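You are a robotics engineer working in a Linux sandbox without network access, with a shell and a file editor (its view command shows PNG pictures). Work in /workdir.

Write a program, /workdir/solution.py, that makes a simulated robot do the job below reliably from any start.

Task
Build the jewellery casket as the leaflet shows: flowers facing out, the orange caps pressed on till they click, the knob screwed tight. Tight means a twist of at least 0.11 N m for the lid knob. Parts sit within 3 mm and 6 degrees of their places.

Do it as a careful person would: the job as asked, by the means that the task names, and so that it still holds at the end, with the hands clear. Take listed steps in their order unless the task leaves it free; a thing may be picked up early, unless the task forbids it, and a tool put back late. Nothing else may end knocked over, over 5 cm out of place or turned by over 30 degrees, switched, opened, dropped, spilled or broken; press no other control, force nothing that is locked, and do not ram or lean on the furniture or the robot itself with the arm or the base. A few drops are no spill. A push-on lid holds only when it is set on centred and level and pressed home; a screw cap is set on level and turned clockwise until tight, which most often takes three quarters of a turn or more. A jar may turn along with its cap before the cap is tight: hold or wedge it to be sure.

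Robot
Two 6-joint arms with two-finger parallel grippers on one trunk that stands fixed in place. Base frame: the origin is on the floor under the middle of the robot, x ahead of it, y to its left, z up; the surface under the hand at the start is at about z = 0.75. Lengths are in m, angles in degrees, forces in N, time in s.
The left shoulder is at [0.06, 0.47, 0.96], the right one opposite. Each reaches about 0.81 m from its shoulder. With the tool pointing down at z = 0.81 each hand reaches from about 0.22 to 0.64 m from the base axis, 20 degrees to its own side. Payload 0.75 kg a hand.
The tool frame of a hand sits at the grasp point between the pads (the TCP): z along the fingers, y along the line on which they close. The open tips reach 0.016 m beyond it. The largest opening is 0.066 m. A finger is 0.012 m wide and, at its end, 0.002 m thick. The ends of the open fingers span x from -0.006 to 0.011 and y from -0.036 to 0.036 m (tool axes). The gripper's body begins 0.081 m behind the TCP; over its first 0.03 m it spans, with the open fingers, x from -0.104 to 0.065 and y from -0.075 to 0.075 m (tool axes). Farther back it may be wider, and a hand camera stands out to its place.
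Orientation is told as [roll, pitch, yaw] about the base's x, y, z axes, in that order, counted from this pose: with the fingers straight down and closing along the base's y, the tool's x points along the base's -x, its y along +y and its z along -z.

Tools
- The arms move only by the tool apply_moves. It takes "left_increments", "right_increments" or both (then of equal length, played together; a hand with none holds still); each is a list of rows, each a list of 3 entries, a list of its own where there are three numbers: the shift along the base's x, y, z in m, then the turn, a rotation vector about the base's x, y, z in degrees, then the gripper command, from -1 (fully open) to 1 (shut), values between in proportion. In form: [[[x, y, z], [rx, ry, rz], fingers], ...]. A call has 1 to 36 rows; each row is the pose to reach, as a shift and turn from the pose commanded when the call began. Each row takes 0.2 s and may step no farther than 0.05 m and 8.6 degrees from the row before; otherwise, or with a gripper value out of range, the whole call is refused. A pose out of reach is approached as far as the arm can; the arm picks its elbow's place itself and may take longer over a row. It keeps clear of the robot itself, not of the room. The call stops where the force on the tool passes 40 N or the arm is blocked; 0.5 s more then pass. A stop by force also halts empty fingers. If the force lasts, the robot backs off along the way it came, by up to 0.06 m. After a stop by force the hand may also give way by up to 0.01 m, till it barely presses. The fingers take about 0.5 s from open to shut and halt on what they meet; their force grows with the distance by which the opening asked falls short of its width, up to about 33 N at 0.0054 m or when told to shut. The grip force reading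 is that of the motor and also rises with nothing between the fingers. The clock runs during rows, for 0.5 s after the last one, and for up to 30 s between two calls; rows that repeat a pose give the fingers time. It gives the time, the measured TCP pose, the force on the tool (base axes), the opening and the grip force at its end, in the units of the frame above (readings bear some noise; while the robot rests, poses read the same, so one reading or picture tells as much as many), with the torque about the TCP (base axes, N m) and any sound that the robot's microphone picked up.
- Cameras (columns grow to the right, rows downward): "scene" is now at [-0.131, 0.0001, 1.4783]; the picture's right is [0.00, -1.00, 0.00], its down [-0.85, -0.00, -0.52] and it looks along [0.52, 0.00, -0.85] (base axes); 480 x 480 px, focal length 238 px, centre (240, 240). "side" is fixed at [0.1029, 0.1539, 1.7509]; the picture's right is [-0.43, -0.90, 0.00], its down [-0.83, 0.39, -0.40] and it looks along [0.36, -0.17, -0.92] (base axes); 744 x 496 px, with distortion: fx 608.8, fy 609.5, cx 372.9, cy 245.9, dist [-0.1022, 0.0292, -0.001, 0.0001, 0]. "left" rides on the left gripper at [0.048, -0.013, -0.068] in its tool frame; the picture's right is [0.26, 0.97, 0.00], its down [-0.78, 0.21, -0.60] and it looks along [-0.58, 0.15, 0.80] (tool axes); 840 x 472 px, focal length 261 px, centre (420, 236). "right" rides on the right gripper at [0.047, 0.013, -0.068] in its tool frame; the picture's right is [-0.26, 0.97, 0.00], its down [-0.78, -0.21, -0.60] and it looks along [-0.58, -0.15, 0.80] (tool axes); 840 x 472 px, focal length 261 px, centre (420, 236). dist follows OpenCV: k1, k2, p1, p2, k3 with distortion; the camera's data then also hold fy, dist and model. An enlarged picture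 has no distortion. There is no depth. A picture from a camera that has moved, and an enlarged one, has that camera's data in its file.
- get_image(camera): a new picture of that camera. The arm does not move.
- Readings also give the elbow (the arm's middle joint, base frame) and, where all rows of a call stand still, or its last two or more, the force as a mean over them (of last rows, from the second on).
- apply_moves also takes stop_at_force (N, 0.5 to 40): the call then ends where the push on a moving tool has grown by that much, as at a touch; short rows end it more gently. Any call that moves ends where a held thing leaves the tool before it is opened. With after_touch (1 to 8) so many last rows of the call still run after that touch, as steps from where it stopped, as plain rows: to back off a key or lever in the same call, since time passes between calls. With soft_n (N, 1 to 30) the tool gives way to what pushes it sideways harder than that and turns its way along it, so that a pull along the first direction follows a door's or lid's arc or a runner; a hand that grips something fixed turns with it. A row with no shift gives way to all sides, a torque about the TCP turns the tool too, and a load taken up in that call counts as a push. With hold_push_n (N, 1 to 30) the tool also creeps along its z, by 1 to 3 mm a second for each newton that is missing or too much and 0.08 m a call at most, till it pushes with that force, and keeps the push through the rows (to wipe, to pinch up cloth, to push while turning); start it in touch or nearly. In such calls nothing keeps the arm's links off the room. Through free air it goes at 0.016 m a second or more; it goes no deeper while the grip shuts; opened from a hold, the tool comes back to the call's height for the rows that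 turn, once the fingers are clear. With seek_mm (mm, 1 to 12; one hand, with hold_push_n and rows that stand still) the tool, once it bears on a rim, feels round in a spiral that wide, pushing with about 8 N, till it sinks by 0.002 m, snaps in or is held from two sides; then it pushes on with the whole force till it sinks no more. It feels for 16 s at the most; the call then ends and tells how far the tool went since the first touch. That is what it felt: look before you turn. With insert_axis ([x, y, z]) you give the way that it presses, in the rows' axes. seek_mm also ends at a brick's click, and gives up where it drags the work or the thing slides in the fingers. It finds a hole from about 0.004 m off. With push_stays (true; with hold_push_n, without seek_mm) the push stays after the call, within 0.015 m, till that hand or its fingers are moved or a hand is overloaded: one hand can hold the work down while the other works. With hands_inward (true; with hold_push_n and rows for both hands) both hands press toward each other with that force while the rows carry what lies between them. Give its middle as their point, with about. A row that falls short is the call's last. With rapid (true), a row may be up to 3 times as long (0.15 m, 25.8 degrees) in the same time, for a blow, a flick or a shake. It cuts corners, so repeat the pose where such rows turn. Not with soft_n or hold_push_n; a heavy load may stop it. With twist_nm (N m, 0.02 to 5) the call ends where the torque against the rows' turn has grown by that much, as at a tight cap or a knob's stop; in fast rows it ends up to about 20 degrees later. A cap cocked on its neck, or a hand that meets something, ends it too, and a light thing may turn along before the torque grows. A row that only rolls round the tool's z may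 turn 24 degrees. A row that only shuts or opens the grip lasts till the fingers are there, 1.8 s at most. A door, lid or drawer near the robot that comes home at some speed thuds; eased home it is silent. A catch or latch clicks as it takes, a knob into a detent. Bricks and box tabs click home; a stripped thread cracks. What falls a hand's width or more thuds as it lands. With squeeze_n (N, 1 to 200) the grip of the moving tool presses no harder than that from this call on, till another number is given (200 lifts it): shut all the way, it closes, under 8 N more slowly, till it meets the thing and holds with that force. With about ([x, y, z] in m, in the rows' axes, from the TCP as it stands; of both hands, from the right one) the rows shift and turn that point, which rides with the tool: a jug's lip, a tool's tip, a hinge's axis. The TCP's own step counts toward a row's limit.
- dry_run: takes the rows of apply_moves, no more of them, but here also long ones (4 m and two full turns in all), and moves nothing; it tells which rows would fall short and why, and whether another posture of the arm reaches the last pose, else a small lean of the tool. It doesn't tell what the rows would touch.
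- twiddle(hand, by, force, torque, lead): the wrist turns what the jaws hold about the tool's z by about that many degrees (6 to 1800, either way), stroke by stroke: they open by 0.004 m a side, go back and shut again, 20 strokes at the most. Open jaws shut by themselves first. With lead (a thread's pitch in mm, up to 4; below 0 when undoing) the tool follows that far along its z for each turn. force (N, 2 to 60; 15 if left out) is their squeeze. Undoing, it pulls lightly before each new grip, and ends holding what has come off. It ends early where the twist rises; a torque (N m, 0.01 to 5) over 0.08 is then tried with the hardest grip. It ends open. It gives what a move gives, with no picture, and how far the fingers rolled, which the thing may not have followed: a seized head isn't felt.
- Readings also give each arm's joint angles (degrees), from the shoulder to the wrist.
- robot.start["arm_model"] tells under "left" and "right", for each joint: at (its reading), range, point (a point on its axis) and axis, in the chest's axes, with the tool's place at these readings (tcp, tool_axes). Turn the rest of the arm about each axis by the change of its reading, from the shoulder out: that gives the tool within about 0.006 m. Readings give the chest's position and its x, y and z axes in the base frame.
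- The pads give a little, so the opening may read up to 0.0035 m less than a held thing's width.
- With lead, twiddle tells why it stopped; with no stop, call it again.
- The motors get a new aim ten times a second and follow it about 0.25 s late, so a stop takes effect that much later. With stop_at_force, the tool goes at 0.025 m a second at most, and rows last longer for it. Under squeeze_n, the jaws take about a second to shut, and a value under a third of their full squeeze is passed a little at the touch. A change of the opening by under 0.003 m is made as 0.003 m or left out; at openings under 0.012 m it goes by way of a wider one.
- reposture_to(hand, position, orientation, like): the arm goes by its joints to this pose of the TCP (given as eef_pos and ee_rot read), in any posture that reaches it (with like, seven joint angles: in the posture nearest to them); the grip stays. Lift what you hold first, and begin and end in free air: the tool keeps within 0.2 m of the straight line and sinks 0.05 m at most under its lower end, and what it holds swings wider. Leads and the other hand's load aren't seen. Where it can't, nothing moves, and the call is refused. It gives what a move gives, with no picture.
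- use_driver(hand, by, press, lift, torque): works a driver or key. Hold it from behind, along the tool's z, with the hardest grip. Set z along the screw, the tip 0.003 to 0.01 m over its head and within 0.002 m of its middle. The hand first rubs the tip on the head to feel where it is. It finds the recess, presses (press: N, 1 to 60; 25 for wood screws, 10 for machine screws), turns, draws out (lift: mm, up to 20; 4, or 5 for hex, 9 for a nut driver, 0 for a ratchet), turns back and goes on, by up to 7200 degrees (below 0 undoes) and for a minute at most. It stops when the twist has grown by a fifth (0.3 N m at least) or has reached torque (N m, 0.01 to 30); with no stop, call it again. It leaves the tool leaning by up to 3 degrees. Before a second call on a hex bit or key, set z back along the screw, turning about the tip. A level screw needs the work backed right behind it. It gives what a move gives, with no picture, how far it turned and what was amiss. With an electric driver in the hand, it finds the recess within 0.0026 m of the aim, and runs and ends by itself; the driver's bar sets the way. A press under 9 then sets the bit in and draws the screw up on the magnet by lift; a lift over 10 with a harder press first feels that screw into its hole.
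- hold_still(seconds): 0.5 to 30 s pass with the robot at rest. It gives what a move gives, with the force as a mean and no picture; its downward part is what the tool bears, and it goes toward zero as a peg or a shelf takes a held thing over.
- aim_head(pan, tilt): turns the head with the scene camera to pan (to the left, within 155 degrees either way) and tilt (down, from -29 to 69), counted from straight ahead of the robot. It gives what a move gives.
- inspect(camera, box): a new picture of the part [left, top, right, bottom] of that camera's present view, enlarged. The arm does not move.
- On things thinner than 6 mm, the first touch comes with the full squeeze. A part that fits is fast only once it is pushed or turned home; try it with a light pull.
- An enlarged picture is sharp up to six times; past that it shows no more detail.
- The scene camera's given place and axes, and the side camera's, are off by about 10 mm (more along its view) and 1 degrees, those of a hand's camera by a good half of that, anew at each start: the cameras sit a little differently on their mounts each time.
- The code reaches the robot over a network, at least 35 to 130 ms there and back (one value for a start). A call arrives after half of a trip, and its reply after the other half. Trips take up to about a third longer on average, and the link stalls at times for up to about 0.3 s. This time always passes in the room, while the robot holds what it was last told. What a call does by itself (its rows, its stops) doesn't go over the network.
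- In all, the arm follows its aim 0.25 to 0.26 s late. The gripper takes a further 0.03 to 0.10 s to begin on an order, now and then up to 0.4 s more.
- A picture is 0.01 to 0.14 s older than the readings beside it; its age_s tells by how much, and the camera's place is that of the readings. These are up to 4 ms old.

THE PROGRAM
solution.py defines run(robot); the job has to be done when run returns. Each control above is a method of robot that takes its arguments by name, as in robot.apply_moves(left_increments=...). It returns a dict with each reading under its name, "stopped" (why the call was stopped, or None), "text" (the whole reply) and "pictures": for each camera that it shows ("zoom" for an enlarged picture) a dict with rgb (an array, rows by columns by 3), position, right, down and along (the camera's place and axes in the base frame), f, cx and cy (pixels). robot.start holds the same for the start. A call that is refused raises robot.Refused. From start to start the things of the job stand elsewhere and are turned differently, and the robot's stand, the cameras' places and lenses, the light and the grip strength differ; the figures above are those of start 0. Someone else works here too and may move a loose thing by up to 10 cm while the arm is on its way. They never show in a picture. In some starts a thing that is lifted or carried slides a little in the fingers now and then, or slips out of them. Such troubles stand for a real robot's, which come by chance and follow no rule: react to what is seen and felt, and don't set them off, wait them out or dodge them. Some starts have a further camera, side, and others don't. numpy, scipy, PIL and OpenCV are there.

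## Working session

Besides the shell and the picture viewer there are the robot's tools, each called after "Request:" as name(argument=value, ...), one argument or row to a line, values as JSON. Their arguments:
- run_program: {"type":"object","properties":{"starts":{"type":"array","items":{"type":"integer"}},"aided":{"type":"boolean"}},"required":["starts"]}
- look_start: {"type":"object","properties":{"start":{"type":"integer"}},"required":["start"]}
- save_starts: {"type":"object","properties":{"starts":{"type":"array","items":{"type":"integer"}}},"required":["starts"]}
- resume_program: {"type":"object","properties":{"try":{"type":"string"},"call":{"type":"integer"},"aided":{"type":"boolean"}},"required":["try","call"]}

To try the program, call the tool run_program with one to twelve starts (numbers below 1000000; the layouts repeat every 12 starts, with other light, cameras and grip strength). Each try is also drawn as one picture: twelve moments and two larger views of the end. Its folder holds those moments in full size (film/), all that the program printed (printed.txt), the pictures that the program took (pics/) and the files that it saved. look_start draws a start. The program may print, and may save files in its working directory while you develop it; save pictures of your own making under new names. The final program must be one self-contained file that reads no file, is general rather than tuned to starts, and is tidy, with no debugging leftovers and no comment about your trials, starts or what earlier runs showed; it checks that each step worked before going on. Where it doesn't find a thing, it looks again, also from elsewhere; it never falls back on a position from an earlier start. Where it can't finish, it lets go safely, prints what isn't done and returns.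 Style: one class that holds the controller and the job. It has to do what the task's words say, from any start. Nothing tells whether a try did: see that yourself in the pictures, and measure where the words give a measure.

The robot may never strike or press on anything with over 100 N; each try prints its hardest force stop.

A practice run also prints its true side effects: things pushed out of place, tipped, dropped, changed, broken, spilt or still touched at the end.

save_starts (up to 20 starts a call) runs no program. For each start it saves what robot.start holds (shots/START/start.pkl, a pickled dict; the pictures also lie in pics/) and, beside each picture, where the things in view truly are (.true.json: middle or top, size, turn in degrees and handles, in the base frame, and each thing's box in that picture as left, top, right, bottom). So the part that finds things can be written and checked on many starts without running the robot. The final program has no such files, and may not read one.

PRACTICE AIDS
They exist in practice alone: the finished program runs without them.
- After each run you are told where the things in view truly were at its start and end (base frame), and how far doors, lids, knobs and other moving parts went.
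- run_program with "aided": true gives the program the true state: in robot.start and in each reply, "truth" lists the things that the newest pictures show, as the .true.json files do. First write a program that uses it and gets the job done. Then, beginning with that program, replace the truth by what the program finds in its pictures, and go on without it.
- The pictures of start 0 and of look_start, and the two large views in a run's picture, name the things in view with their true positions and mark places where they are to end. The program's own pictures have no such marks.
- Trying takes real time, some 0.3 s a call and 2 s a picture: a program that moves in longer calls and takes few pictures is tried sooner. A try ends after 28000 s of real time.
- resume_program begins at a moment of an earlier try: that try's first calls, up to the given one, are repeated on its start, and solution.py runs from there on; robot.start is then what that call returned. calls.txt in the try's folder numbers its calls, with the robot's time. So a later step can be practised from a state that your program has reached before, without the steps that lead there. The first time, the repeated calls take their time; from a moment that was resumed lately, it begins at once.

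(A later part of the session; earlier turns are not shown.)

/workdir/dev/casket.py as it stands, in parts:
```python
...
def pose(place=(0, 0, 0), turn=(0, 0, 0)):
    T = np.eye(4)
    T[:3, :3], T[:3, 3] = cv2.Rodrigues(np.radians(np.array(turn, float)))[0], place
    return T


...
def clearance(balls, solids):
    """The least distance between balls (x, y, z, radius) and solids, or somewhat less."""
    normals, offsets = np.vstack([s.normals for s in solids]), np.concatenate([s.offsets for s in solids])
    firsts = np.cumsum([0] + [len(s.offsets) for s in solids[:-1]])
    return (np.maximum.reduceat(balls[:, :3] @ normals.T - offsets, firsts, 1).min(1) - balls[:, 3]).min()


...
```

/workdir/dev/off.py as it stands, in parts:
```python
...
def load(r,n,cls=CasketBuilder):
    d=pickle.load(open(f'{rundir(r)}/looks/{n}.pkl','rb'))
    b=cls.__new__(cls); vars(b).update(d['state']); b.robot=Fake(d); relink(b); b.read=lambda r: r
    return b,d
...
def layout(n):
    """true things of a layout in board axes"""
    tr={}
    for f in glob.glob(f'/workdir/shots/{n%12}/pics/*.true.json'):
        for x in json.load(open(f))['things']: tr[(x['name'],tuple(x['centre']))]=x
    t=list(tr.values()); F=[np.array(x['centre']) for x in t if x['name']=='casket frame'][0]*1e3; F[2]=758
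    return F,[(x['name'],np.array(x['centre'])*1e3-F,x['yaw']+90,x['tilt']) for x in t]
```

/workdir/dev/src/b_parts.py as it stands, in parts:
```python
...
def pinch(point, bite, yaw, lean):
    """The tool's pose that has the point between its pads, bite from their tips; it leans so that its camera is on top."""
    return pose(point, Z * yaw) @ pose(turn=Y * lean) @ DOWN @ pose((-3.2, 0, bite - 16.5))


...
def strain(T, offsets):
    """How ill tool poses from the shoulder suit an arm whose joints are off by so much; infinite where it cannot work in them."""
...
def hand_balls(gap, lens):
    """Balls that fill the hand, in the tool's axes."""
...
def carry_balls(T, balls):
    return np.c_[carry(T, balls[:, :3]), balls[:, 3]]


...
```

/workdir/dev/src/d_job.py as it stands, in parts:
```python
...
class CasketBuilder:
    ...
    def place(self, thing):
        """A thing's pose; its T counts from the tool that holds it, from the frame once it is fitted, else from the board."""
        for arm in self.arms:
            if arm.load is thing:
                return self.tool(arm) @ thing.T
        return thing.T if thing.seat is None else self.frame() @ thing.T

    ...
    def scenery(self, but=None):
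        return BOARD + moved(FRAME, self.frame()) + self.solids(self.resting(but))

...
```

```bash
cd /workdir/dev; cat src/a_shapes.py src/b_parts.py
```

```text
"""Builds the jewellery casket with two soft arms, guided by models of the parts that are fitted to the pictures.

Lengths are in mm and angles in degrees. Poses are 4 x 4 matrices; unless said otherwise they are in the board's axes,
whose origin lies on the board under the middle of the jig, with y along the board and z up.
"""
from itertools import product
from types import SimpleNamespace as Bag

import cv2
import numpy as np
from scipy.spatial.transform import Rotation

GREY, WALNUT, WOOD, BLUE, GREEN = (140, 142, 140), (102, 76, 60), (180, 155, 116), (70, 62, 140), (75, 150, 90)
RED, ORANGE, YELLOW, BRASS, BLACK = (195, 35, 50), (225, 80, 45), (215, 200, 55), (130, 105, 40), (42, 42, 42)
OPPONENT = np.array([[0.15, 0.15, 0.15], [1, -1, 0], [0, 0.8, -0.8]], np.float32)
X, Y, Z = np.eye(3)
DOWN = np.diag([-1.0, 1, -1, 1])


# Poses

def pose(place=(0, 0, 0), turn=(0, 0, 0)):
    T = np.eye(4)
    T[:3, :3], T[:3, 3] = cv2.Rodrigues(np.radians(np.array(turn, float)))[0], place
    return T


def axes(place, x, z):
    return np.vstack([np.column_stack([x, np.cross(z, x), z, place]), [0, 0, 0, 1]])


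def inv(T):
    return np.linalg.inv(T)


def twist(T):
    return np.r_[T[:3, 3], Rotation.from_matrix(T[:3, :3]).as_rotvec(degrees=True)]


def untwist(t):
    return pose(t[:3], t[3:])


def carry(T, points):
    return np.asarray(points) @ T[:3, :3].T + T[:3, 3]


def about(point, turn):
    return pose(point) @ pose(turn=turn) @ pose(-np.asarray(point))


def along(place, axis):
    """A pose whose z is the axis and whose y is level."""
    return pose(place, Z * np.degrees(np.arctan2(axis[1], axis[0]))) @ pose(turn=Y * np.degrees(np.arccos(np.clip(axis[2], -1, 1))))


def blend(A, B, share):
    return pose((B - A)[:3, 3] * share) @ A @ pose(turn=twist(inv(A) @ B)[3:] * share)


def steps(A, B, shift, turn):
    """How many steps of so much shift and turn lead from one pose to another."""
    return int(np.ceil(max(np.linalg.norm((B - A)[:3, 3]) / shift, np.linalg.norm(twist(inv(A) @ B)[3:]) / turn, 1)))


def between(A, B, shift, turn):
    count = steps(A, B, shift, turn)
    return [blend(A, B, k / count) for k in range(1, count + 1)]


def spread(shift, turn, T=np.eye(4)):
    """The covariance of a body's twist that is unsure by so much along and about the axes of T (a pose in the body)."""
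    R, (x, y, z) = T[:3, :3], T[:3, 3]
    lever = np.radians([[0, -z, y], [z, 0, -x], [-y, x, 0]]) @ R
    A = np.block([[R, lever], [np.zeros((3, 3)), R]])
    return A @ np.diag(np.r_[np.ones(3) * shift, np.ones(3) * turn] ** 2) @ A.T


def unit(v):
    return v / np.maximum(np.linalg.norm(v, axis=-1, keepdims=True), 1e-12)


# Convex solids

def loft(rings, colour, doubt, bevel=0.4, smooth=False, paint=None):
    """A convex solid through rings of corners. Its edges lie within doubt of the real ones."""
    rings = np.asarray(rings, float)
    m, n = rings.shape[:2]
    corners, ahead = rings.reshape(-1, 3), np.roll(rings, -1, 1)
    normals = np.vstack([np.cross(ahead[1:] - rings[:-1], rings[1:] - ahead[:-1]).reshape(-1, 3), np.cross(rings, ahead).sum(1)[[0, -1]]])
    anchors = np.vstack([corners[:-n], corners[[0, -1]]])
    normals = unit(normals) * np.sign(((anchors - corners.mean(0)) * normals).sum(1))[:, None]
    i = np.arange(m * n)
    j = i - i % n + (i + 1) % n
    sides = (m - 1) * n
    edges = np.vstack([np.c_[i, j, np.where(i < n, sides, i - n), np.where(i < sides, i, sides + 1)], np.c_[j, j + n, i, j][:sides]])
    colours = np.tile(np.array(colour, float), (len(normals), 1))
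    for face, tint in (paint or {}).items():
        colours[face] = tint
    return Bag(corners=corners, normals=normals, offsets=(normals * anchors).sum(1), edges=edges, colours=colours,
               doubt=doubt, bevel=0 if smooth else bevel, smooth=smooth)


def box(xs, ys, zs, colour, doubt, **more):
    (x0, x1), (y0, y1) = sorted(xs), sorted(ys)
    return loft([[(x0, y1, z), (x0, y0, z), (x1, y0, z), (x1, y1, z)] for z in zs], colour, doubt, **more)


def lathe(profile, colour, doubt, sides=20, **more):
    angles = np.arange(sides) * 2 * np.pi / sides
    return loft([[(r * np.cos(a), r * np.sin(a), z) for a in angles] for r, z in profile], colour, doubt, smooth=True, **more)


def moved(solids, T):
    out = []
    for s in solids:
        normals = s.normals @ T[:3, :3].T
        out.append(Bag(**{**vars(s), 'corners': carry(T, s.corners), 'normals': normals, 'offsets': s.offsets + normals @ T[:3, 3]}))
    return out


def clearance(balls, solids):
    """The least distance between balls (x, y, z, radius) and solids, or somewhat less."""
    normals, offsets = np.vstack([s.normals for s in solids]), np.concatenate([s.offsets for s in solids])
    firsts = np.cumsum([0] + [len(s.offsets) for s in solids[:-1]])
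    return (np.maximum.reduceat(balls[:, :3] @ normals.T - offsets, firsts, 1).min(1) - balls[:, 3]).min()


# The kit. A plate's axes start at the middle of its lower edge, with y along it and its flowers toward -x.

FLOOR, RAIL, CROSS, SHELF, RIM, TABLE, PIN = 10, 15, 31, 52, 61, -8, 8
CORNERS = [(50, -75), (50, 75), (-50, 75), (-50, -75)]


def frame_solids():
    solids = [box((-62, 62), (-87, 87), (0, FLOOR), WALNUT, 0.1, bevel=1.6)]
    for corner in CORNERS:
        sx, sy = np.sign(corner)
        for xs, ys in (((46, 58), (71, 83)), ((42, 47), (67, 72)), ((53, 58), (67, 71)), ((42, 46), (78, 83))):
            solids.append(box(sx * np.array(xs), sy * np.array(ys), (FLOOR, RIM), WALNUT, 0.1))
        solids += moved([lathe([(2.55, RIM), (2.55, 66.7), (1.5, 68.8)], WOOD, 0.1, 12)], pose((*corner, 0)))
    return solids + [box((3 * s, 7 * s), ys, (FLOOR, RAIL), WALNUT, 0.1) for s in (-1, 1) for ys in ((-62, -34), (-16, 16), (34, 62))]


def board_solids():
    strips = [((63.5 * s, 69.8 * s), (-20, 20), (0, 4.5)) for s in (-1, 1)] + [((-20, 20), (88.5 * s, 94.8 * s), (0, 4.5)) for s in (-1, 1)]
    strips += [((x + 3 * s, x + 9 * s), (y - 35, y + 35), (0, 9.6)) for _, x, y in RACKS for s in (-1, 1)]
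    strips += [((-172, -93), (y - 4, y + 4), (0, 10)) for y in (183, 267)]
    return [box((-200, 110), (-370, 370), (TABLE, 0), GREY, 1)] + [box(*strip, WOOD, 0.5) for strip in strips]


def pinch(point, bite, yaw, lean):
    """The tool's pose that has the point between its pads, bite from their tips; it leans so that its camera is on top."""
    return pose(point, Z * yaw) @ pose(turn=Y * lean) @ DOWN @ pose((-3.2, 0, bite - 16.5))


def make_kind(name, style, solids, balls, width, grips, seats, tint, spins=(0,), tilts=(), host=None, **more):
    """grips: tool poses with their costs; spins: turns about z that leave the part the same; tilts: how else it may be put down."""
    corners = np.vstack([s.corners for s in solids])
    return Bag(name=name, style=style, solids=solids, balls=np.array(balls), width=width, seats=seats, tint=tint, tilts=tilts, host=host,
               corners=corners, half=corners[:, 1].max(), height=corners[:, 2].max(), costs=np.tile([cost for _, cost in grips], len(spins)),
               grips=np.array([pose(turn=Z * spin) @ G for spin in spins for G, _ in grips]), classes=np.tile(range(len(grips)), len(spins)), **more)


def plate(name, pieces, holds, seats, face=WOOD, tint=(38, 12, 0.2), host=None):
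    solids = [box((-2.5, 2.5), ys, zs, WOOD, 0.1, paint={0: face}) for ys, zs in pieces]
    half, height = np.max(pieces, (0, 2))
    grips = [(pinch((0, y, height - depth), 0, yaw, lean), (lean / 30) ** 2 + (y / 40) ** 2 + (17 - depth) / 6)
             for yaw, lean, y, depth in product((-90, 90), range(-55, 56, 5), holds, (17, 11))]
    balls = [(0, y, z, 2.5) for y in np.linspace(2.5 - half, half - 2.5, 15) for z in (2.5, height / 2)]
    return make_kind(name, 'plate', solids, balls, 5, grips, seats, tint, host=host, painted=face != WOOD)


def barrel(name, profile, colour, tint, bore, bite, seats, host=None):
    radius, middle = profile[1][0], profile[-1][1] / 2
    grips = [(pinch((0, 0, middle), bite, 0, lean), ((lean - 5) / 35) ** 2) for lean in range(-150, 151, 10)]
    return make_kind(name, 'barrel', [lathe(profile, colour, 0.12, 24)], [(0, 0, middle, radius + 1)], 2 * radius, grips, seats, tint,
                     range(0, 360, 15), (10, 90, 100), host, bore=bore, rim=profile[0][0])


def lid():
    ring = [(46.5, 59.5), (34.5, 71.5), (-34.5, 71.5), (-46.5, 59.5), (-46.5, -59.5), (-34.5, -71.5), (34.5, -71.5), (46.5, -59.5)]
    solids = [loft([[(x, y, z) for x, y in ring] for z in (0, 5)], RED, 0.1), lathe([(7.5, 5), (7.5, 17)], RED, 0.2, paint={-1: BRASS}),
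              lathe([(3, 17), (3, 25)], BRASS, 0.3, 10)]
    grips = [(pinch((0, 0, 10), 0, yaw, lean), ((lean - 10) / 30) ** 2) for yaw in range(0, 360, 10) for lean in range(-40, 46, 5)]
    balls = [(x, y, 4, 4) for x in np.linspace(-42, 42, 7) for y in np.linspace(-67, 67, 11)]
    return make_kind('lid', 'lid', solids, balls, 15, grips, [pose((0, 0, SHELF))], (-5, 9, 0.45))


RACKS = [('long panel', 15, 225), ('long panel', 70, 225), ('short panel', 10, -175), ('short panel', 70, -175),
         ('long divider', -40, 225), ('short divider', 10, -300), ('short divider', 70, -300)]
KINDS = {kind.name: kind for kind in (
    plate('long panel', [((-70.4, 70.4), (0, 50.8))], range(-48, 49, 12),
          [pose((50, 0, FLOOR), 180 * Z), pose((-50, 0, FLOOR))], BLUE, (242, 22, 0.25)),
    plate('short panel', [((-45.4, 45.4), (0, 50.8))], range(-27, 28, 9),
          [pose((0, 75, FLOOR), -90 * Z), pose((0, -75, FLOOR), 90 * Z)], GREEN, (128, 28, 0.25)),
    plate('long divider', [((-71.5, 71.5), (0, 21))] + [(ys, (21, 41.8)) for ys in ((-71.5, -28), (-22, 22), (28, 71.5))],
          (-45, -8, 0, 8, 45), [pose((0, 0, FLOOR))]),
    plate('short divider', [((-46.4, 46.4), (21, 41.8)), ((-46.4, -3), (0, 21)), ((3, 46.4), (0, 21))],
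          (-30, -25, -20, -15, 15, 20, 25, 30), [pose((0, 25, FLOOR), 90 * Z), pose((0, -25, FLOOR), 90 * Z)], host='long divider'),
    barrel('cap', [(5.6, 0), (7.82, 5.5), (7.82, 13.1), (5.9, 18)], ORANGE, (11, 9, 0.5), 2.6, 3,
           [pose((x, y, RIM)) for x, y in CORNERS]),
    lid(),
    barrel('knob', [(8.4, 0), (12.65, 7), (12.65, 17), (9.75, 22)], YELLOW, (57, 13, 0.35), 3.1, 3.5,
           [pose((0, 0, SHELF + 17))], host='lid'))}
FRAME, BOARD = frame_solids(), board_solids()
SURROUNDINGS = [box((-260, 600), (-900, 900), (-100, TABLE), GREY, 9),
                loft([[(105, y, TABLE), (400, y, TABLE), (400, y, 260), (300, y, 260)] for y in (-165, 225)], GREY, 9),
                box((180, 600), (-900, 900), (TABLE, 70), GREY, 9)]


# The robot. Joint angles run from the waist to the wrist's roll, each counted about +z or +y of the upright arm.

JOINTS = [(Z, (0, 0, 0)), (Y, (59.55, 0, 300)), (Y, (0, 0, 300)), (Z, (0, 0, 0)), (Y, (0, 0, 0)), (Z, (0, 0, 199.8))]
STIFFNESS = np.radians([100, 265, 400, 65, 180, 60]) * 1000
FRICTION = np.array([0.14, 0.53, 0.13, 0.08, 0.17, 0.12])
OPEN, SHUT = 66, 0
SQUEEZE, TWIST, STROKE_STEP = 12, 0.15, 15


def chain(q):
    """The poses of the six joints and of the tool, from the shoulder."""
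    T, poses = np.eye(4), []
    for angle, (axis, link) in zip(q, JOINTS):
        poses.append(T @ pose(turn=axis * angle))
        T = poses[-1].copy()
        T[:3, 3] += T[:3, :3] @ link
    return poses + [T]


def solve(T):
    """The joint angles for tool poses from the shoulder, and how far the wrist has to reach."""
    x, y, z = np.moveaxis(T[..., :3, 3] - 199.8 * T[..., :3, 2], -1, 0)
    upper, kink = np.hypot(59.55, 300), np.arctan2(59.55, 300)
    waist, reach = np.arctan2(y, x), np.sqrt(x * x + y * y + z * z)
    bend = np.arccos(np.clip((reach ** 2 - upper ** 2 - 300 ** 2) / (600 * upper), -1, 1))
    shoulder = np.arctan2(np.hypot(x, y), z) - np.arctan2(300 * np.sin(bend), upper + 300 * np.cos(bend)) - kink
    c, s, cw, sw = (f(a)[..., None] for a in (shoulder + bend + kink, waist) for f in (np.cos, np.sin))
    out, across, up = cw * T[..., 0, :] + sw * T[..., 1, :], cw * T[..., 1, :] - sw * T[..., 0, :], T[..., 2, :]
    under, ahead = c * out - s * up, s * out + c * up
    wrist = np.arctan2(across[..., 2], under[..., 2]), np.arccos(np.clip(ahead[..., 2], -1, 1)), np.arctan2(ahead[..., 1], -ahead[..., 0])
    return np.degrees(np.stack([waist, shoulder, bend + kink, *wrist], -1)), reach


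def strain(T, offsets):
    """How ill tool poses from the shoulder suit an arm whose joints are off by so much; infinite where it cannot work in them."""
    q, reach = solve(T)
    q = q - offsets
    cost = (np.maximum(reach - 540, 0) / 30) ** 2 + (np.maximum(40 - q[..., 4], 0) / 15) ** 2 + (q[..., 3] / 120) ** 2
    able = (reach < 599) & (reach > 200) & (np.abs(q - [0, -5, 90, 0, 68, 0]) < [120, 73.5, 90, 130, 53, 167]).all(-1)
    return np.where(able, cost + (q[..., 5] / 250) ** 2, np.inf)


def levers(poses, point):
    """The torque on each joint for each newton at the point."""
    joints = np.array(poses[:6])
    return np.cross([T[:3, :3] @ axis for T, (axis, _) in zip(poses, JOINTS)], point - joints[:, :3, 3])


def sag(q):
    """How far the joints give under the arm's own weight."""
    poses, torque = chain(q), np.zeros(6)
    for joint, point, weight in ((1, (30, 0, 150), 14), (2, (0, 0, 150), 3.3), (5, (-8, 0, 85), 8)):
        torque[:joint + 1] -= levers(poses, carry(poses[joint], point))[:joint + 1, 2] * weight
    return torque / STIFFNESS


def finger_solids(gap):
    """The fingers' wedges and rounded knuckles, then their carriages, in the tool's axes."""
    wedge = [(8.1, 16.5), (21.1, -48), (-25.1, -48), (-1.7, 16.5)]
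    knuckle = [(16.75 + 10.3 * np.cos(a), -48.75 + 10.3 * np.sin(a)) for a in np.arange(16) * np.pi / 8]
    shapes = [(wedge, ((0, 0.101), (1.9, 0.439)), 0.2), (knuckle, ((7.5, 0), (26.85, 0)), 0.4),
              ([(19, -48), (19, -81), (-22, -81), (-26, -48)], ((7, 0), (27, 0)), 1)]
    return [loft([[(x, side * (gap / 2 + y + slope * (16.5 - z)), z) for x, z in shape] for y, slope in faces], BLACK, doubt, bevel=0)
            for shape, faces, doubt in shapes for side in (-1, 1)]


def hand_balls(gap, lens):
    """Balls that fill the hand, in the tool's axes."""
    balls = [(*(lens + [5, 0, -7]), 17), (-12, 0, -112, 34), (0, 0, -160, 38), (0, 0, -200, 48)]
    balls += [(x, y, -90, 15) for x in (-8, 16) for y in range(-65, 66, 26)] + [(x, y, z, 19) for x, z in ((-97, -108), (-75, -117)) for y in (-9, 9)]
    for side in (-1, 1):
        balls.append((0, side * (gap / 2 + 17), -66, 25))
        for back in (1, 5, 10, 16, 24, 33, 43, 54, 65):
            r = 0.95 + 0.17 * back
            balls += [(x, side * (gap / 2 + 0.1 * back + r), 16.5 - back, r) for x in np.linspace(r - 1.7 - 0.37 * back, 8.1 + 0.28 * back - r, 3)]
    return np.array(balls)


def carry_balls(T, balls):
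    return np.c_[carry(T, balls[:, :3]), balls[:, 3]]


def ease(t):
    t = np.clip(t, 0, 1)
    return t * t * (3 - 2 * t)


def lifted(T, height):
    return pose(height * Z) @ T


def grounded(kind, T):
    """The pose raised or lowered until the part touches the board."""
    return lifted(T, -carry(T, kind.corners)[:, 2].min())


def least(groups, values, count):
    out = np.full(count, np.inf)
    np.minimum.at(out, groups, values)
    return out


def stage(T, point=(0, 0, 0), ways=(X,), pivot=None):
    """A step of an insertion: the part's pose, the point on it that is watched, and how that is worked to and fro if it sticks."""
    return Bag(T=T, point=np.array(point, float), ways=ways, pivot=pivot)
```

```bash
cd /workdir/dev; cat src/c_vision.py; cat dbg.py; cat t20.py
```

```text
# Fitting solids to a picture. Here poses and solids are in the camera's axes.

def project(view, points):
    return points[..., :2] / np.maximum(points[..., 2:], 1) * view.f + view.c


def rays(view, pixels):
    return np.c_[(pixels - view.c) / view.f, np.ones(len(pixels))]


def lattice(view, step):
    return np.stack(np.meshgrid(*(np.arange(step // 2, n, step) for n in view.size)), -1).reshape(-1, 2)


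def cast(view, solids, pixels):
    """Depth, solid, face and expected colour of what lies at each pixel."""
    ray = rays(view, pixels)
    depth, which, face = np.full(len(ray), np.inf), np.full(len(ray), -1), np.zeros(len(ray), int)
    colour = np.tile(np.array(GREY, float), (len(ray), 1))
    for k, s in enumerate(solids):
        near = np.arange(len(ray))
        if s.corners[:, 2].min() > 1:
            uv = project(view, s.corners)
            near = np.flatnonzero(((pixels >= uv.min(0)) & (pixels <= uv.max(0))).all(1))
        if not len(near):
            continue
        slope = ray[near] @ s.normals.T + 1e-12
        t = s.offsets / slope
        entries = np.where(slope < 0, t, -np.inf)
        entry = entries.max(1)
        hit = (entry < np.where(slope > 0, t, np.inf).min(1)) & (entry > 0) & (entry < depth[near])
        at, f = near[hit], entries[hit].argmax(1)
        depth[at], which[at], face[at] = entry[hit], k, f
        colour[at] = s.colours[f] * (0.65 + 0.35 * (s.normals[f] @ view.up)[:, None])
    return depth, which, face, colour


def subset(marks, keep):
    return Bag(**{name: values[keep] for name, values in vars(marks).items()})


def outline(view, solids, others, spacing):
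    """Marks on the edges that the solids should show, with the step in colour expected across each."""
    def joined(value):
        return np.concatenate([value(k, s) for k, s in enumerate(solids)])

    e = Bag(ends=joined(lambda k, s: s.corners[s.edges[:, :2]]), front=joined(lambda k, s: s.offsets[s.edges[:, 2:]] < 0),
            faces=joined(lambda k, s: s.edges[:, 2:]), outward=joined(lambda k, s: s.normals[s.edges[:, 2:]].sum(1)),
            traits=joined(lambda k, s: np.tile([k, s.doubt, s.bevel, s.smooth], (len(s.edges), 1))),
            soft=joined(lambda k, s: s.smooth & (s.edges[:, 2:].max(1) < len(s.offsets) - 2)))
    e.edge = np.arange(len(e.ends))
    e = subset(e, e.front.any(1) & ~(e.front.all(1) & e.soft) & (e.ends[:, :, 2].max(1) > 13))
    for i in (0, 1):
        a, b = e.ends[:, i], e.ends[:, 1 - i]
        a += (b - a) * (np.maximum(12 - a[:, 2], 0) / np.maximum(b[:, 2] - a[:, 2], 1))[:, None]
    uv = project(view, e.ends)
    e.length = np.linalg.norm(uv[:, 1] - uv[:, 0], axis=1)
    e.normals = unit((uv[:, 1] - uv[:, 0])[:, ::-1] * [-1, 1])
    e = subset(e, (e.length > np.where(e.traits[:, 3], 0.5, 4)) & (uv.max(1) > 0).all(1) & (uv.min(1) < view.size).all(1))
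    counts = np.clip(e.length / spacing, 1, 400).astype(int)
    m = subset(e, np.repeat(np.arange(len(counts)), counts))
    share = (np.arange(counts.sum()) - np.repeat(counts.cumsum() - counts, counts) + 0.5) / np.repeat(counts, counts)
    a, b = m.ends[:, 0], m.ends[:, 1]
    m.points = a + (b - a) * (share * a[:, 2] / (share * a[:, 2] + (1 - share) * b[:, 2]))[:, None]
    m = subset(m, ((project(view, m.points) > 3) & (project(view, m.points) < view.size - 4)).all(1))
    uv, depth = project(view, m.points), m.points[:, 2]
    solid, m.doubt, bevel, m.smooth = m.traits.T
    found = cast(view, solids + others, np.vstack([uv - 1.2 * m.normals, uv + 1.2 * m.normals]))
    depths, which, face, colour = (np.array(np.split(values, 2)) for values in found)
    own = (which == solid) & ((face == m.faces[:, 0]) | (face == m.faces[:, 1]) | (m.smooth > 0))
    step = (colour[1] - colour[0]) @ OPPONENT.T
    m.strength, m.step = np.linalg.norm(step, axis=1), unit(step)
    m.run = np.where(m.smooth, -20 * solid - 10 + np.arctan2(*m.normals.T) // 0.5, m.edge)
    m.sides = which[0] + 199 * which[1] + 0.5 * m.soft
    grazing = np.cross(m.ends[:, 0], m.ends[:, 1])
    out = np.where(m.front.all(1)[:, None], m.outward, grazing * np.sign((grazing * m.outward).sum(1))[:, None])
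    m.points = m.points + (unit(out) - 2 * m.outward / (m.outward ** 2).sum(1)[:, None]) * bevel[:, None]
    return subset(m, own.any(0) & (own | (depths > depth - 2 - 6 * depth / view.f)).all(0) & (m.strength > 5))


def balance(view, solids):
    """Sets the picture's colours so that the board looks as grey as it is."""
    pixels = lattice(view, 16)
    _, which, _, colour = cast(view, solids, pixels)
    seen = view.image[tuple(pixels[(which >= 0) & (np.abs(colour - GREY).max(1) < 1)].T[::-1])]
    seen = seen[(seen.min(1) > 0.6 * seen.max(1)) & (seen.max(1) > 60)]
    view.gain = (GREY / np.median(seen, 0)).astype(np.float32) if len(seen) > 10 else 1
    view.image, view.gradients = view.image * view.gain, {}


def sample(view, points):
    """The picture's colours at the points."""
    return cv2.remap(view.image, project(view, points)[None].astype(np.float32), None, cv2.INTER_LINEAR)[0]


def tinted(colours, tint):
    """Which colours have the tint: a hue, how far from it they may lie, and their least saturation."""
    hue, saturation, value = cv2.split(cv2.cvtColor(np.float32(colours / 255), cv2.COLOR_RGB2HSV))
    return (np.abs((hue - tint[0] + 180) % 360 - 180) < tint[1]) & (saturation > tint[2]) & (value > 0.13)


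def cover(view, solids, margin=0):
    """The mask of the pixels that the solids cover."""
    mask = np.zeros(view.size[::-1], np.uint8)
    for s in solids:
        if s.corners[:, 2].max() > 5:
            uv = project(view, np.maximum(s.corners, [-np.inf, -np.inf, 5]))
            cv2.fillConvexPoly(mask, cv2.convexHull(uv.round().astype(np.int32)), 1)
    return cv2.dilate(mask, np.ones((2 * margin + 1,) * 2)) > 0


def patches(mask, bridge):
    """The convex outlines of the mask's patches, with gaps of so many pixels bridged."""
    closed = cv2.morphologyEx(mask.astype(np.uint8), cv2.MORPH_CLOSE, np.ones((bridge + 1, bridge + 1)))
    contours = cv2.findContours(closed, cv2.RETR_EXTERNAL, cv2.CHAIN_APPROX_NONE)[0]
    return [cv2.convexHull(c)[:, 0].astype(np.float32) for c in contours if cv2.contourArea(c) > 8]


def adapt(view, marks, width):
    """Blends the expected steps with those that the picture shows along each run of marks, as light and shade vary."""
    uv = project(view, marks.points)[:, None] + np.array([[-width], [width]]) * marks.normals[:, None]
    colours = cv2.remap(view.image, uv.astype(np.float32), None, cv2.INTER_LINEAR) @ OPPONENT.T
    _, group = np.unique(np.c_[marks.run, marks.sides], axis=0, return_inverse=True)
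    step = marks.step * marks.strength[:, None]
    seen = np.array([np.vstack([(colours[:, 1] - colours[:, 0])[group == g], step[group == g][:1]]).mean(0) for g in range(group.max() + 1)])
    step = 0.35 * step + 0.65 * seen[group]
    marks.strength, marks.step = np.maximum(np.linalg.norm(step, axis=1), 10), unit(step)


def response(view, marks, pixels, blur):
    """How much of the step in colour at each pixel (marks by places by 2) is the expected one, and how much is not."""
    if blur not in view.gradients:
        soft = cv2.GaussianBlur(view.image @ OPPONENT.T, (0, 0), blur)
        view.gradients[blur] = [cv2.Sobel(soft, cv2.CV_32F, *d, ksize=1) * (1.25 * blur) for d in ((1, 0), (0, 1))]
    gx, gy = (cv2.remap(g, pixels.astype(np.float32), None, cv2.INTER_LINEAR) for g in view.gradients[blur])
    wanted = (marks.normals[:, :, None] * marks.step[:, None]).astype(np.float32)
    good = (gx @ wanted[:, 0, :, None] + gy @ wanted[:, 1, :, None])[..., 0]
    return good, np.sqrt(np.maximum(np.einsum('nkc,nkc->nk', gx, gx) + np.einsum('nkc,nkc->nk', gy, gy) - good ** 2, 0))


def flow(view, points, T):
    """The shift in pixels of the points for each twist of the body at T."""
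    x, y, z = points.T
    lens = np.zeros((len(z), 2, 3))
    lens[:, 0, 0] = lens[:, 1, 1] = view.f / z
    lens[:, 0, 2], lens[:, 1, 2] = -view.f * x / z ** 2, -view.f * y / z ** 2
    shift = lens @ T[:3, :3]
    return np.concatenate([shift, np.radians(np.cross(carry(inv(T), points)[:, None], shift))], 2)


def search(view, marks, T, cov, rng):
    """Searches the spread cov about T for the pose whose edges best meet the picture's."""
    marks = subset(marks, rng.permutation(len(marks.points))[:350])
    uv, J = project(view, marks.points), flow(view, marks.points, T)
    mean, now, weight = np.zeros(6), cov, inv(cov)
    for _ in range(9):
        reach = np.sqrt(np.median(np.einsum('nai,ij,naj->n', J, now, J)) / 2)
        if reach < 2:
            break
        blur = min((1.5, 2.5, 4, 6), key=lambda b: abs(b - reach / 3))
        tries = mean + rng.standard_normal((700, 6)) @ np.linalg.cholesky(now).T * 1.2
        good, wrong = response(view, marks, uv[:, None] + (J @ tries.T).transpose(0, 2, 1), blur)
        score = np.clip((good - 0.5 * wrong) / (0.5 * marks.strength[:, None]), 0, 1).mean(0)
        best = tries[np.argsort(0.001 * ((tries @ weight) * tries).sum(1) - score)[:30]]
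        share = np.linspace(1, 0.1, 30) ** 2
        mean = share @ best / share.sum()
        now = np.cov(best.T, aweights=share) + 0.1 * now
    return T @ untwist(mean)


def match(view, marks, reach, blur):
    """The three likeliest offsets across each mark at which the picture shows the expected step, and their merits."""
    steps = np.linspace(-reach, reach, 2 * int(np.ceil(2 * reach / blur)) + 1)
    good, wrong = response(view, marks, project(view, marks.points)[:, None] + steps[:, None] * marks.normals[:, None], blur)
    a, b, c = good[:, :-2], good[:, 1:-1], good[:, 2:]
    peak = (b > a) & (b >= c) & (b > 0.15 * marks.strength[:, None] + 1) & (b > 0.8 * wrong[:, 1:-1])
    offsets = steps[1:-1] + (steps[1] - steps[0]) * 0.5 * (a - c) / np.minimum(a - 2 * b + c, -1e-6)
    merit = np.where(peak, np.minimum(b / (0.6 * marks.strength[:, None]), 1), 0)
    order = np.argsort(-np.where(peak, b, 0), 1)[:, :3]
    return np.take_along_axis(offsets, order, 1), np.take_along_axis(merit, order, 1)


def fit(view, solids, T0, cov, others, rng, spacing=6):
    """The pose of a body that is expected at T0 with spread cov; share is the part of its edges that was found."""
    weight, T, scale = inv(cov), T0, max(1.0, view.f / 520)
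    for stage in (None, (10, 1.5, 4), (5, 1.5, 2), (3.5, 1.0, 1.2)):
        marks = outline(view, moved(solids, T), others, spacing)
        if len(marks.points) < 8:
            return Bag(T=T0, cov=cov, share=0, count=0, marks=marks)
        if stage is None:
            T = search(view, marks, T, cov, rng)
            continue
        reach, blur, width = stage
        if reach < 6:
            adapt(view, marks, 1.5 * blur * scale)
        offsets, merit = match(view, marks, reach * scale, round(blur * scale ** 0.7, 1))
        J = np.einsum('na,nai->ni', marks.normals, flow(view, marks.points, T))
        doubt = marks.doubt * view.f / marks.points[:, 2]
        _, group, count = np.unique(marks.run, return_inverse=True, return_counts=True)
        variance = 0.5 ** 2 + count[group] * (0.15 ** 2 + doubt ** 2)
        drift, step = twist(inv(T0) @ T), np.zeros(6)
        for slack in (2, 1.5, 1.2, 1, 1, 1):
            miss = offsets - (J @ step)[:, None]
            trust = merit / (1 + miss ** 2 / ((slack * width) ** 2 * scale / 2 + doubt[:, None] ** 2)) ** 2
            best = np.arange(len(J)), trust.argmax(1)
            w = trust[best] / variance
            known = J.T @ (J * w[:, None]) + weight
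            step = np.linalg.solve(known, J.T @ (w * offsets[best]) - weight @ drift)
        T = T @ untwist(step)
    marks.trust, marks.offset, marks.shift = trust[best], offsets[best], J @ step
    return Bag(T=T, cov=inv(known), share=(marks.trust > 0.2).mean(), count=(marks.trust > 0.2).sum(), marks=marks)


"""Development harness: logs everything the builder does."""
import sys, os, pickle, time, traceback, copy, shutil
import casket
from casket import *
np.set_printoptions(precision=2, suppress=True, linewidth=220)

def strip(reply, pics=False):
    return {k: v for k, v in reply.items() if pics or k not in ('pictures', 'arm_model')}

class Proxy:
    def __init__(self, robot, log, first=0):
        self._r, self.start, self.Refused, self.n, self.log = robot, robot.start, robot.Refused, first, log
        self.clock = 0; self.truth = robot.start.get('truth'); self.last = None; self.calls = open('calls.pkl', 'ab')
    def __getattr__(self, name):
        def call(**kw):
            t0 = time.time()
            try: r = getattr(self._r, name)(**kw)
            except self.Refused as e:
                self.log('REFUSED', name, e); raise
            self.n += 1; self.last = r; r['wall'] = (t0, time.time(), time.process_time())
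            self.clock = r.get('clock', self.clock)
            if r.get('truth'): self.truth = r['truth']
            pickle.dump((self.n, name, kw, strip(r)), self.calls); self.calls.flush()
            if r.get('stopped'): self.log('STOPPED', name, r['stopped'])
            for line in r.get('text', '').split('\n'):
                if 'sound' in line.lower() or 'hear' in line.lower(): self.log('SOUND', line)
            return r
        return call

def draw(v, found, path, title='', image=None):
    im = (np.clip((v.image if image is None else image) / 255, 0, 1) ** 0.8 * 255).astype(np.uint8).copy()
    m = found.marks
    if len(m.points):
        uv = project(v, m.points) + (m.normals * m.shift[:, None] if hasattr(m, 'shift') else 0)
        for i, p in enumerate(uv):
            cv2.circle(im, tuple(np.round(p * 16).astype(int)), 14, (0, 255, 0) if hasattr(m, 'trust') and m.trust[i] > .2 else (255, 0, 255), -1, cv2.LINE_AA, 4)
    cv2.putText(im, title, (4, 14), cv2.FONT_HERSHEY_SIMPLEX, 0.45, (255, 255, 0), 1, cv2.LINE_AA)
    if path: cv2.imwrite(path, im[..., ::-1], [cv2.IMWRITE_JPEG_QUALITY, 90])
    return im

def state(b):
    return {k: v for k, v in vars(b).items() if k not in ('robot', 'file', 'depth')}

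def patch(b):
    if not hasattr(b, 'heard'):
        b.heard = ''
        for a in b.arms: a.trim[:] = 0

def relink(b):
    for t in b.things: t.kind = KINDS.get(t.kind.name, t.kind)

def fmt(x):
    if isinstance(x, np.ndarray): return 'T' + str(twist(x)) if x.shape == (4, 4) else str(x) if x.size < 10 else f'<{x.shape}>'
    if isinstance(x, Bag):
        if hasattr(x, 'kind'): return x.kind.name
        if hasattr(x, 'name'): return x.name
        if hasattr(x, 'image'): return 'view'
        return '{' + ' '.join(f'{k}={fmt(v)}' for k, v in vars(x).items()) + '}'
    if isinstance(x, (list, tuple)): return '[' + ','.join(fmt(v) for v in x) + ']' if len(x) < 7 else f'<{len(x)}>'
    if isinstance(x, (float, np.floating)): return f'{x:.2f}'
    if callable(x): return 'fn'
    return str(x)

class Debug(CasketBuilder):
    depth = 0
    def __init__(self, robot, resume=None):
        self.file = open('log.txt', 'a')
        for d in ('fits', 'looks', 'cp'): os.makedirs(d, exist_ok=True)
        shutil.copy(casket.__file__, 'casket_used.py')
        if resume:
            self.robot = Proxy(robot, self.log, resume[1])
            vars(self).update(pickle.load(open(f'/workdir/runs/{resume[0]}/cp/{resume[1]}.pkl', 'rb'))); relink(self); patch(self)
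        else:
            super().__init__(Proxy(robot, self.log))
    def log(self, *a):
        print(f'{self.robot.n:4d} {self.robot.clock:6.1f}', ' ' * self.depth, *[fmt(x) for x in a], file=self.file, flush=True)
    def checkpoint(self):
        pickle.dump(state(self), open(f'cp/{self.robot.n}.pkl', 'wb')); self.log('CHECKPOINT', self.robot.n)
    def picture(self, camera, region=None):
        v = super().picture(camera, region); self.nfit = 0
        pickle.dump(dict(state=state(self), camera=camera, region=region, reply=self.robot.last, truth=self.robot.truth), open(f'looks/{self.robot.n}.pkl', 'wb'))
        return v
    def fit(self, view, solids, T, cov, others, *a, **k):
        t0 = time.process_time()
        f = super().fit(view, solids, T, cov, others, *a, **k)
        view.nfit = self.nfit = getattr(self, 'nfit', 0) + 1
        txt = f'share {f.share:.2f} n {f.count} d {twist(inv(T) @ f.T)} sd {np.sqrt(np.diag(f.cov))}'
        draw(view, f, f'fits/{self.robot.n}_{view.nfit}.jpg', f'{self.robot.n}_{view.nfit} ' + txt)
        self.log(f'fit{view.nfit}', txt)
        return f
    def look(self, arm, *a, **k):
        v = super().look(arm, *a, **k)
        self.log('look', arm.name, v.located, 'site', self.belief[:4], 'frame', self.belief[4:7], 'off', self.belief[arm.slots])
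        return v
    def play(self, arm, path, *a, **k):
        q0 = self.joints(arm)
        r = super().play(arm, path, *a, **k)
        want, now = self.base(arm) @ chain(path[-1])[6], self.tool(arm)
        H = arm.load.T if arm.load else np.eye(4)
        self.log(f'play {len(path)}', 'at', (now @ H)[:3, 3], 'miss', (now @ H)[:3, 3] - (want @ H)[:3, 3], twist(now @ inv(want))[3:], 'dq', self.joints(arm) - path[-1],
                 'F', np.array(r[arm.name + '_ft_force']).round(0), f'gap {arm.gap:.1f}')
        return r
    def truths(self):
        site = inv(pose(self.belief[:3], self.belief[3] * Z))
        return [(t['name'], carry(site, np.array(t['centre']) * 1000), t.get('yaw'), t.get('tilt')) for t in self.robot.truth or []]

def traced(name, before=None):
    def wrap(self, *a, **k):
        if before: before(self)
        self.log('>', name, *a, *[f'{n}={fmt(v)}' for n, v in k.items()]); self.depth += 1
        try: r = getattr(CasketBuilder, name)(self, *a, **k)
        finally: self.depth -= 1
        if r is not None and not isinstance(r, dict): self.log('<', name, r)
        return r
    setattr(Debug, name, wrap)

QUIET = 'sweeps read base joints tool frame place solids resting scenery as_view picture fit look play move angles bulk grip_costs spots holds register steer park strain stances loose free_seats host target check_grip plan measure restart visit grip travel'.split()
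SAVE = 'fit_part pick slide_in set_down press_on lay_in screw_on survey'.split()
for name, f in list(vars(CasketBuilder).items()):
    if callable(f) and not name.startswith('_') and name not in QUIET and not isinstance(f, staticmethod):
        traced(name, (lambda s: s.checkpoint()) if name in SAVE else None)

def main(robot, job, resume=None):
    b = Debug(robot, resume)
    try: job(b)
    except Exception:
        b.log(traceback.format_exc()); print(traceback.format_exc()[-120:])
    b.checkpoint()
from off import *
b,d=load('013',725); knob=[t for t in b.things if t.kind.name=='knob'][0]
import time
for n in (0,1,2,3,4,8,9,11):
    F,_=layout(n); b.belief[:3]=F; b.belief[3]=0; t0=time.time()
    ways=[(arm.name,lean,len(g),len(g)-lean/12) for arm in b.arms for lean in range(0,56,5) for g in b.sweeps(arm,knob,pinch(Z*11,3,0,lean))]
    print(n,F,max(ways,key=lambda w:w[3]),round(time.time()-t0,1))
```

```bash
cd /workdir/dev; cat off.py; cat > t21.py <<'EOF'
from off import *
b,d=load('013',725); knob=[t for t in b.things if t.kind.name=='knob'][0]
for n in (0,9,11):
    F,_=layout(n); b.belief[:3]=F; b.belief[3]=0; b.belief[7:]=0
    print('layout',n,F)
    for arm in b.arms:
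      for lean in range(0,71,10):
        grip=pinch(Z*11,3,0,lean)
        grips = np.array([pose(turn=-Z * angle) @ grip for angle in range(0, 360, 15)])
        tools=b.place(knob)@grips
        balls, solids = hand_balls(knob.kind.width + 22, arm.mount[:3, 3]), b.scenery(knob) + SURROUNDINGS
        st=b.strain(arm,tools); cl=[clearance(carry_balls(T, balls), solids) for T in tools]
        print(arm.name[0],lean,' '.join('  . ' if not np.isfinite(s) else f'{min(s,99):3.0f}'+('x' if c<2 else ' ') for s,c in zip(st,cl)))
EOF
python3 t21.py
```

```text
"""Offline helpers: rebuild the builder at a logged picture."""
import sys,glob,pickle
from dbg import *
class Fake:
    class Refused(Exception): pass
    def __init__(s,d): s.d=d; s.n=0; s.clock=0; s.truth=d['truth']
    def get_image(s,**k): return s.d['reply']
    inspect=get_image
    def hold_still(s,**k): return None
def rundir(r): return glob.glob(f'/workdir/runs/{r}*')[0]
def pics(r): return sorted(int(os.path.basename(f)[:-4]) for f in glob.glob(rundir(r)+'/looks/*.pkl'))
def load(r,n,cls=CasketBuilder):
    d=pickle.load(open(f'{rundir(r)}/looks/{n}.pkl','rb'))
    b=cls.__new__(cls); vars(b).update(d['state']); b.robot=Fake(d); relink(b); b.read=lambda r: r
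    return b,d
def armof(b,d): return {a.name:a for a in b.arms}.get(d['camera'])
def sheet(ims,cols=2,sc=1):
    ims=[cv2.resize(i,None,fx=sc,fy=sc,interpolation=cv2.INTER_CUBIC if sc>1 else cv2.INTER_AREA) for i in ims]
    h=max(i.shape[0] for i in ims);w=max(i.shape[1] for i in ims)
    W=np.zeros((h*((len(ims)+cols-1)//cols),w*cols,3),np.uint8)
    for k,i in enumerate(ims): W[k//cols*h:k//cols*h+i.shape[0],k%cols*w:k%cols*w+i.shape[1]]=i
    cv2.imwrite('/tmp/s.png',W[...,::-1])
import json
def layout(n):
    """true things of a layout in board axes"""
    tr={}
    for f in glob.glob(f'/workdir/shots/{n%12}/pics/*.true.json'):
        for x in json.load(open(f))['things']: tr[(x['name'],tuple(x['centre']))]=x
    t=list(tr.values()); F=[np.array(x['centre']) for x in t if x['name']=='casket frame'][0]*1e3; F[2]=758
    return F,[(x['name'],np.array(x['centre'])*1e3-F,x['yaw']+90,x['tilt']) for x in t]
layout 0 [536.  50. 758.]
l 0   .    .    .    .    .    .    .    .    .    .    .    .    .    .    .    .    .    .    .    .    .    .    .    . 
l 10   .    .    .    .    .    .    .    .    .    .    .    .    .    .    .    .    .    .    .    .    .    .    .    . 
l 20   .    .    .    .    .    .    .    .    .    .    .    .    3    2    1    .    1    2    3    .    .    .    .    . 
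l 30   .    .    .    .    .    .    .    .    .    .    .    2    1    0    0    .    0    0    1    4    .    .    .    . 
l 40   .    .    .    .    .    .    .    .    .    .    .    1    0    1    2    .    1    0    0    3    .    .    .    . 
l 50   .    .    .    .    .    .    .    .    .    .    .    1    0    1    .    .    2    1    0    2    .    .    .    . 
l 60   .    .    .    .    .    .    .    .    .    .    .    1    1    1    .    .    2    1    0    2    .    .    .    . 
l 70   .    .    .    .    .    .    .    .    .    .    .    1x   1    1x   .    .    .    1x   1x   2x   .    .    .    . 
r 0   .    .    .    .    .    .    .    .    .    .    .    .    .    .    .    .    .    .    .    .    .    .    .    . 
r 10   .    .    .    .    .    .    .    .    .    .    .    .    .    .    .    .    .    .    .    .    .    .    .    . 
r 20   .    .    .    .    .    .    .    .    .    .    .    .    .    .    .    .    .    .    .    .    .    .    .    . 
r 30   .    .    .    .    .    .    .    .    .    .    .    .    .    .    .    .    .    .    .    .    .    .    .    . 
r 40   .    .    .    .    .    .    .    3    2    .    2    3    .    .    .    .    .    .    .    .    .    .    .    . 
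r 50   .    .    .    .    .    .    4    1    2    .    1    2    .    .    .    .    .    .    .    .    .    .    .    . 
r 60   .    .    .    .    .    .    2    1    .    .    2    1    .    .    .    .    .    .    .    .    .    .    .    . 
r 70   .    .    .    .    .    .    2x   1x   .    .    2x   1x   .    .    .    .    .    .    .    .    .    .    .    . 
layout 9 [536.   0. 758.]
l 0   .    .    .    .    .    .    .    .    .    .    .    .    .    .    .    .    .    .    .    .    .    .    .    . 
l 10   .    .    .    .    .    .    .    .    .    .    .    .    .    .    .    .    .    .    .    .    .    .    .    . 
l 20   .    .    .    .    .    .    .    .    .    .    .    .    .    .    .    .    .    .    .    .    .    .    .    . 
l 30   .    .    .    .    .    .    .    .    .    .    .    .    4    2    1    .    1    2    .    .    .    .    .    . 
l 40   .    .    .    .    .    .    .    .    .    .    .    .    2    1    1    .    1    1    2    .    .    .    .    . 
l 50   .    .    .    .    .    .    .    .    .    .    .    .    1    1    3    .    3    1    1    .    .    .    .    . 
l 60   .    .    .    .    .    .    .    .    .    .    .    .    1    1    3    .    3    1    1    .    .    .    .    . 
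l 70   .    .    .    .    .    .    .    .    .    .    .    .    1    1x   .    .    .    1x   1x   .    .    .    .    . 
r 0   .    .    .    .    .    .    .    .    .    .    .    .    .    .    .    .    .    .    .    .    .    .    .    . 
r 10   .    .    .    .    .    .    .    .    .    .    .    .    .    .    .    .    .    .    .    .    .    .    .    . 
r 20   .    .    .    .    .    .    .    .    .    .    .    .    .    .    .    .    .    .    .    .    .    .    .    . 
r 30   .    .    .    .    .    .    .    2    1    .    1    2    4    .    .    .    .    .    .    .    .    .    .    . 
r 40   .    .    .    .    .    .    2    1    1    .    1    1    2    .    .    .    .    .    .    .    .    .    .    . 
r 50   .    .    .    .    .    .    1    1    2    .    3    1    1    .    .    .    .    .    .    .    .    .    .    . 
r 60   .    .    .    .    .    .    1    1    3    .    3    1    1    .    .    .    .    .    .    .    .    .    .    . 
r 70   .    .    .    .    .    .    1x   1x   .    .    .    1x   1    .    .    .    .    .    .    .    .    .    .    . 
layout 11 [486.   0. 758.]
l 0   .    .    .    .    .    .    .    .    .    .    .    .    .    .    .    .    .    .    .    .    .    .    .    . 
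l 10   .    .    .    .    .    .    .    .    .    .    .    .    .    .    .    .    .    .    .    .    .    .    .    . 
l 20   .    .    .    .    .    .    .    .    .    .    .    .    3    2    1    .    1    2    2    .    .    .    .    . 
l 30   .    .    .    .    .    .    .    .    .    .    .    4    1    0    0    .    0    0    1    2    .    .    .    . 
l 40   .    .    .    .    .    .    .    .    .    .    .    3    0    0    1    .    2    0    0    1    .    .    .    . 
l 50   .    .    .    .    .    .    .    .    .    .    .    2    0    1    2    .    .    1    0    1    .    .    .    . 
l 60   .    .    .    .    .    .    .    .    .    .    .    2    0    1    2    .    .    1    1    1    .    .    .    . 
l 70   .    .    .    .    .    .    .    .    .    .    .    2x   1    1x   .    .    .    1x   1x   1x   .    .    .    . 
r 0   .    .    .    .    .    .    .    .    .    .    .    .    .    .    .    .    .    .    .    .    .    .    .    . 
r 10   .    .    .    .    .    .    .    .    .    .    .    .    .    .    .    .    .    .    .    .    .    .    .    . 
r 20   .    .    .    .    .    .    3    2    1    .    1    2    3    .    .    .    .    .    .    .    .    .    .    . 
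r 30   .    .    .    .    .    3    1    0    0    .    0    0    1    4    .    .    .    .    .    .    .    .    .    . 
r 40   .    .    .    .    .    1    0    0    2    .    1    0    0    3    .    .    .    .    .    .    .    .    .    . 
r 50   .    .    .    .    .    1    0    1    .    .    2    1    0    2    .    .    .    .    .    .    .    .    .    . 
r 60   .    .    .    .    .    1    1    1    .    .    2    1    0    2    .    .    .    .    .    .    .    .    .    . 
r 70   .    .    .    .    .    1x   1x   1x   .    .    .    1x   1    2x   .    .    .    .    .    .    .    .    .    . 
```

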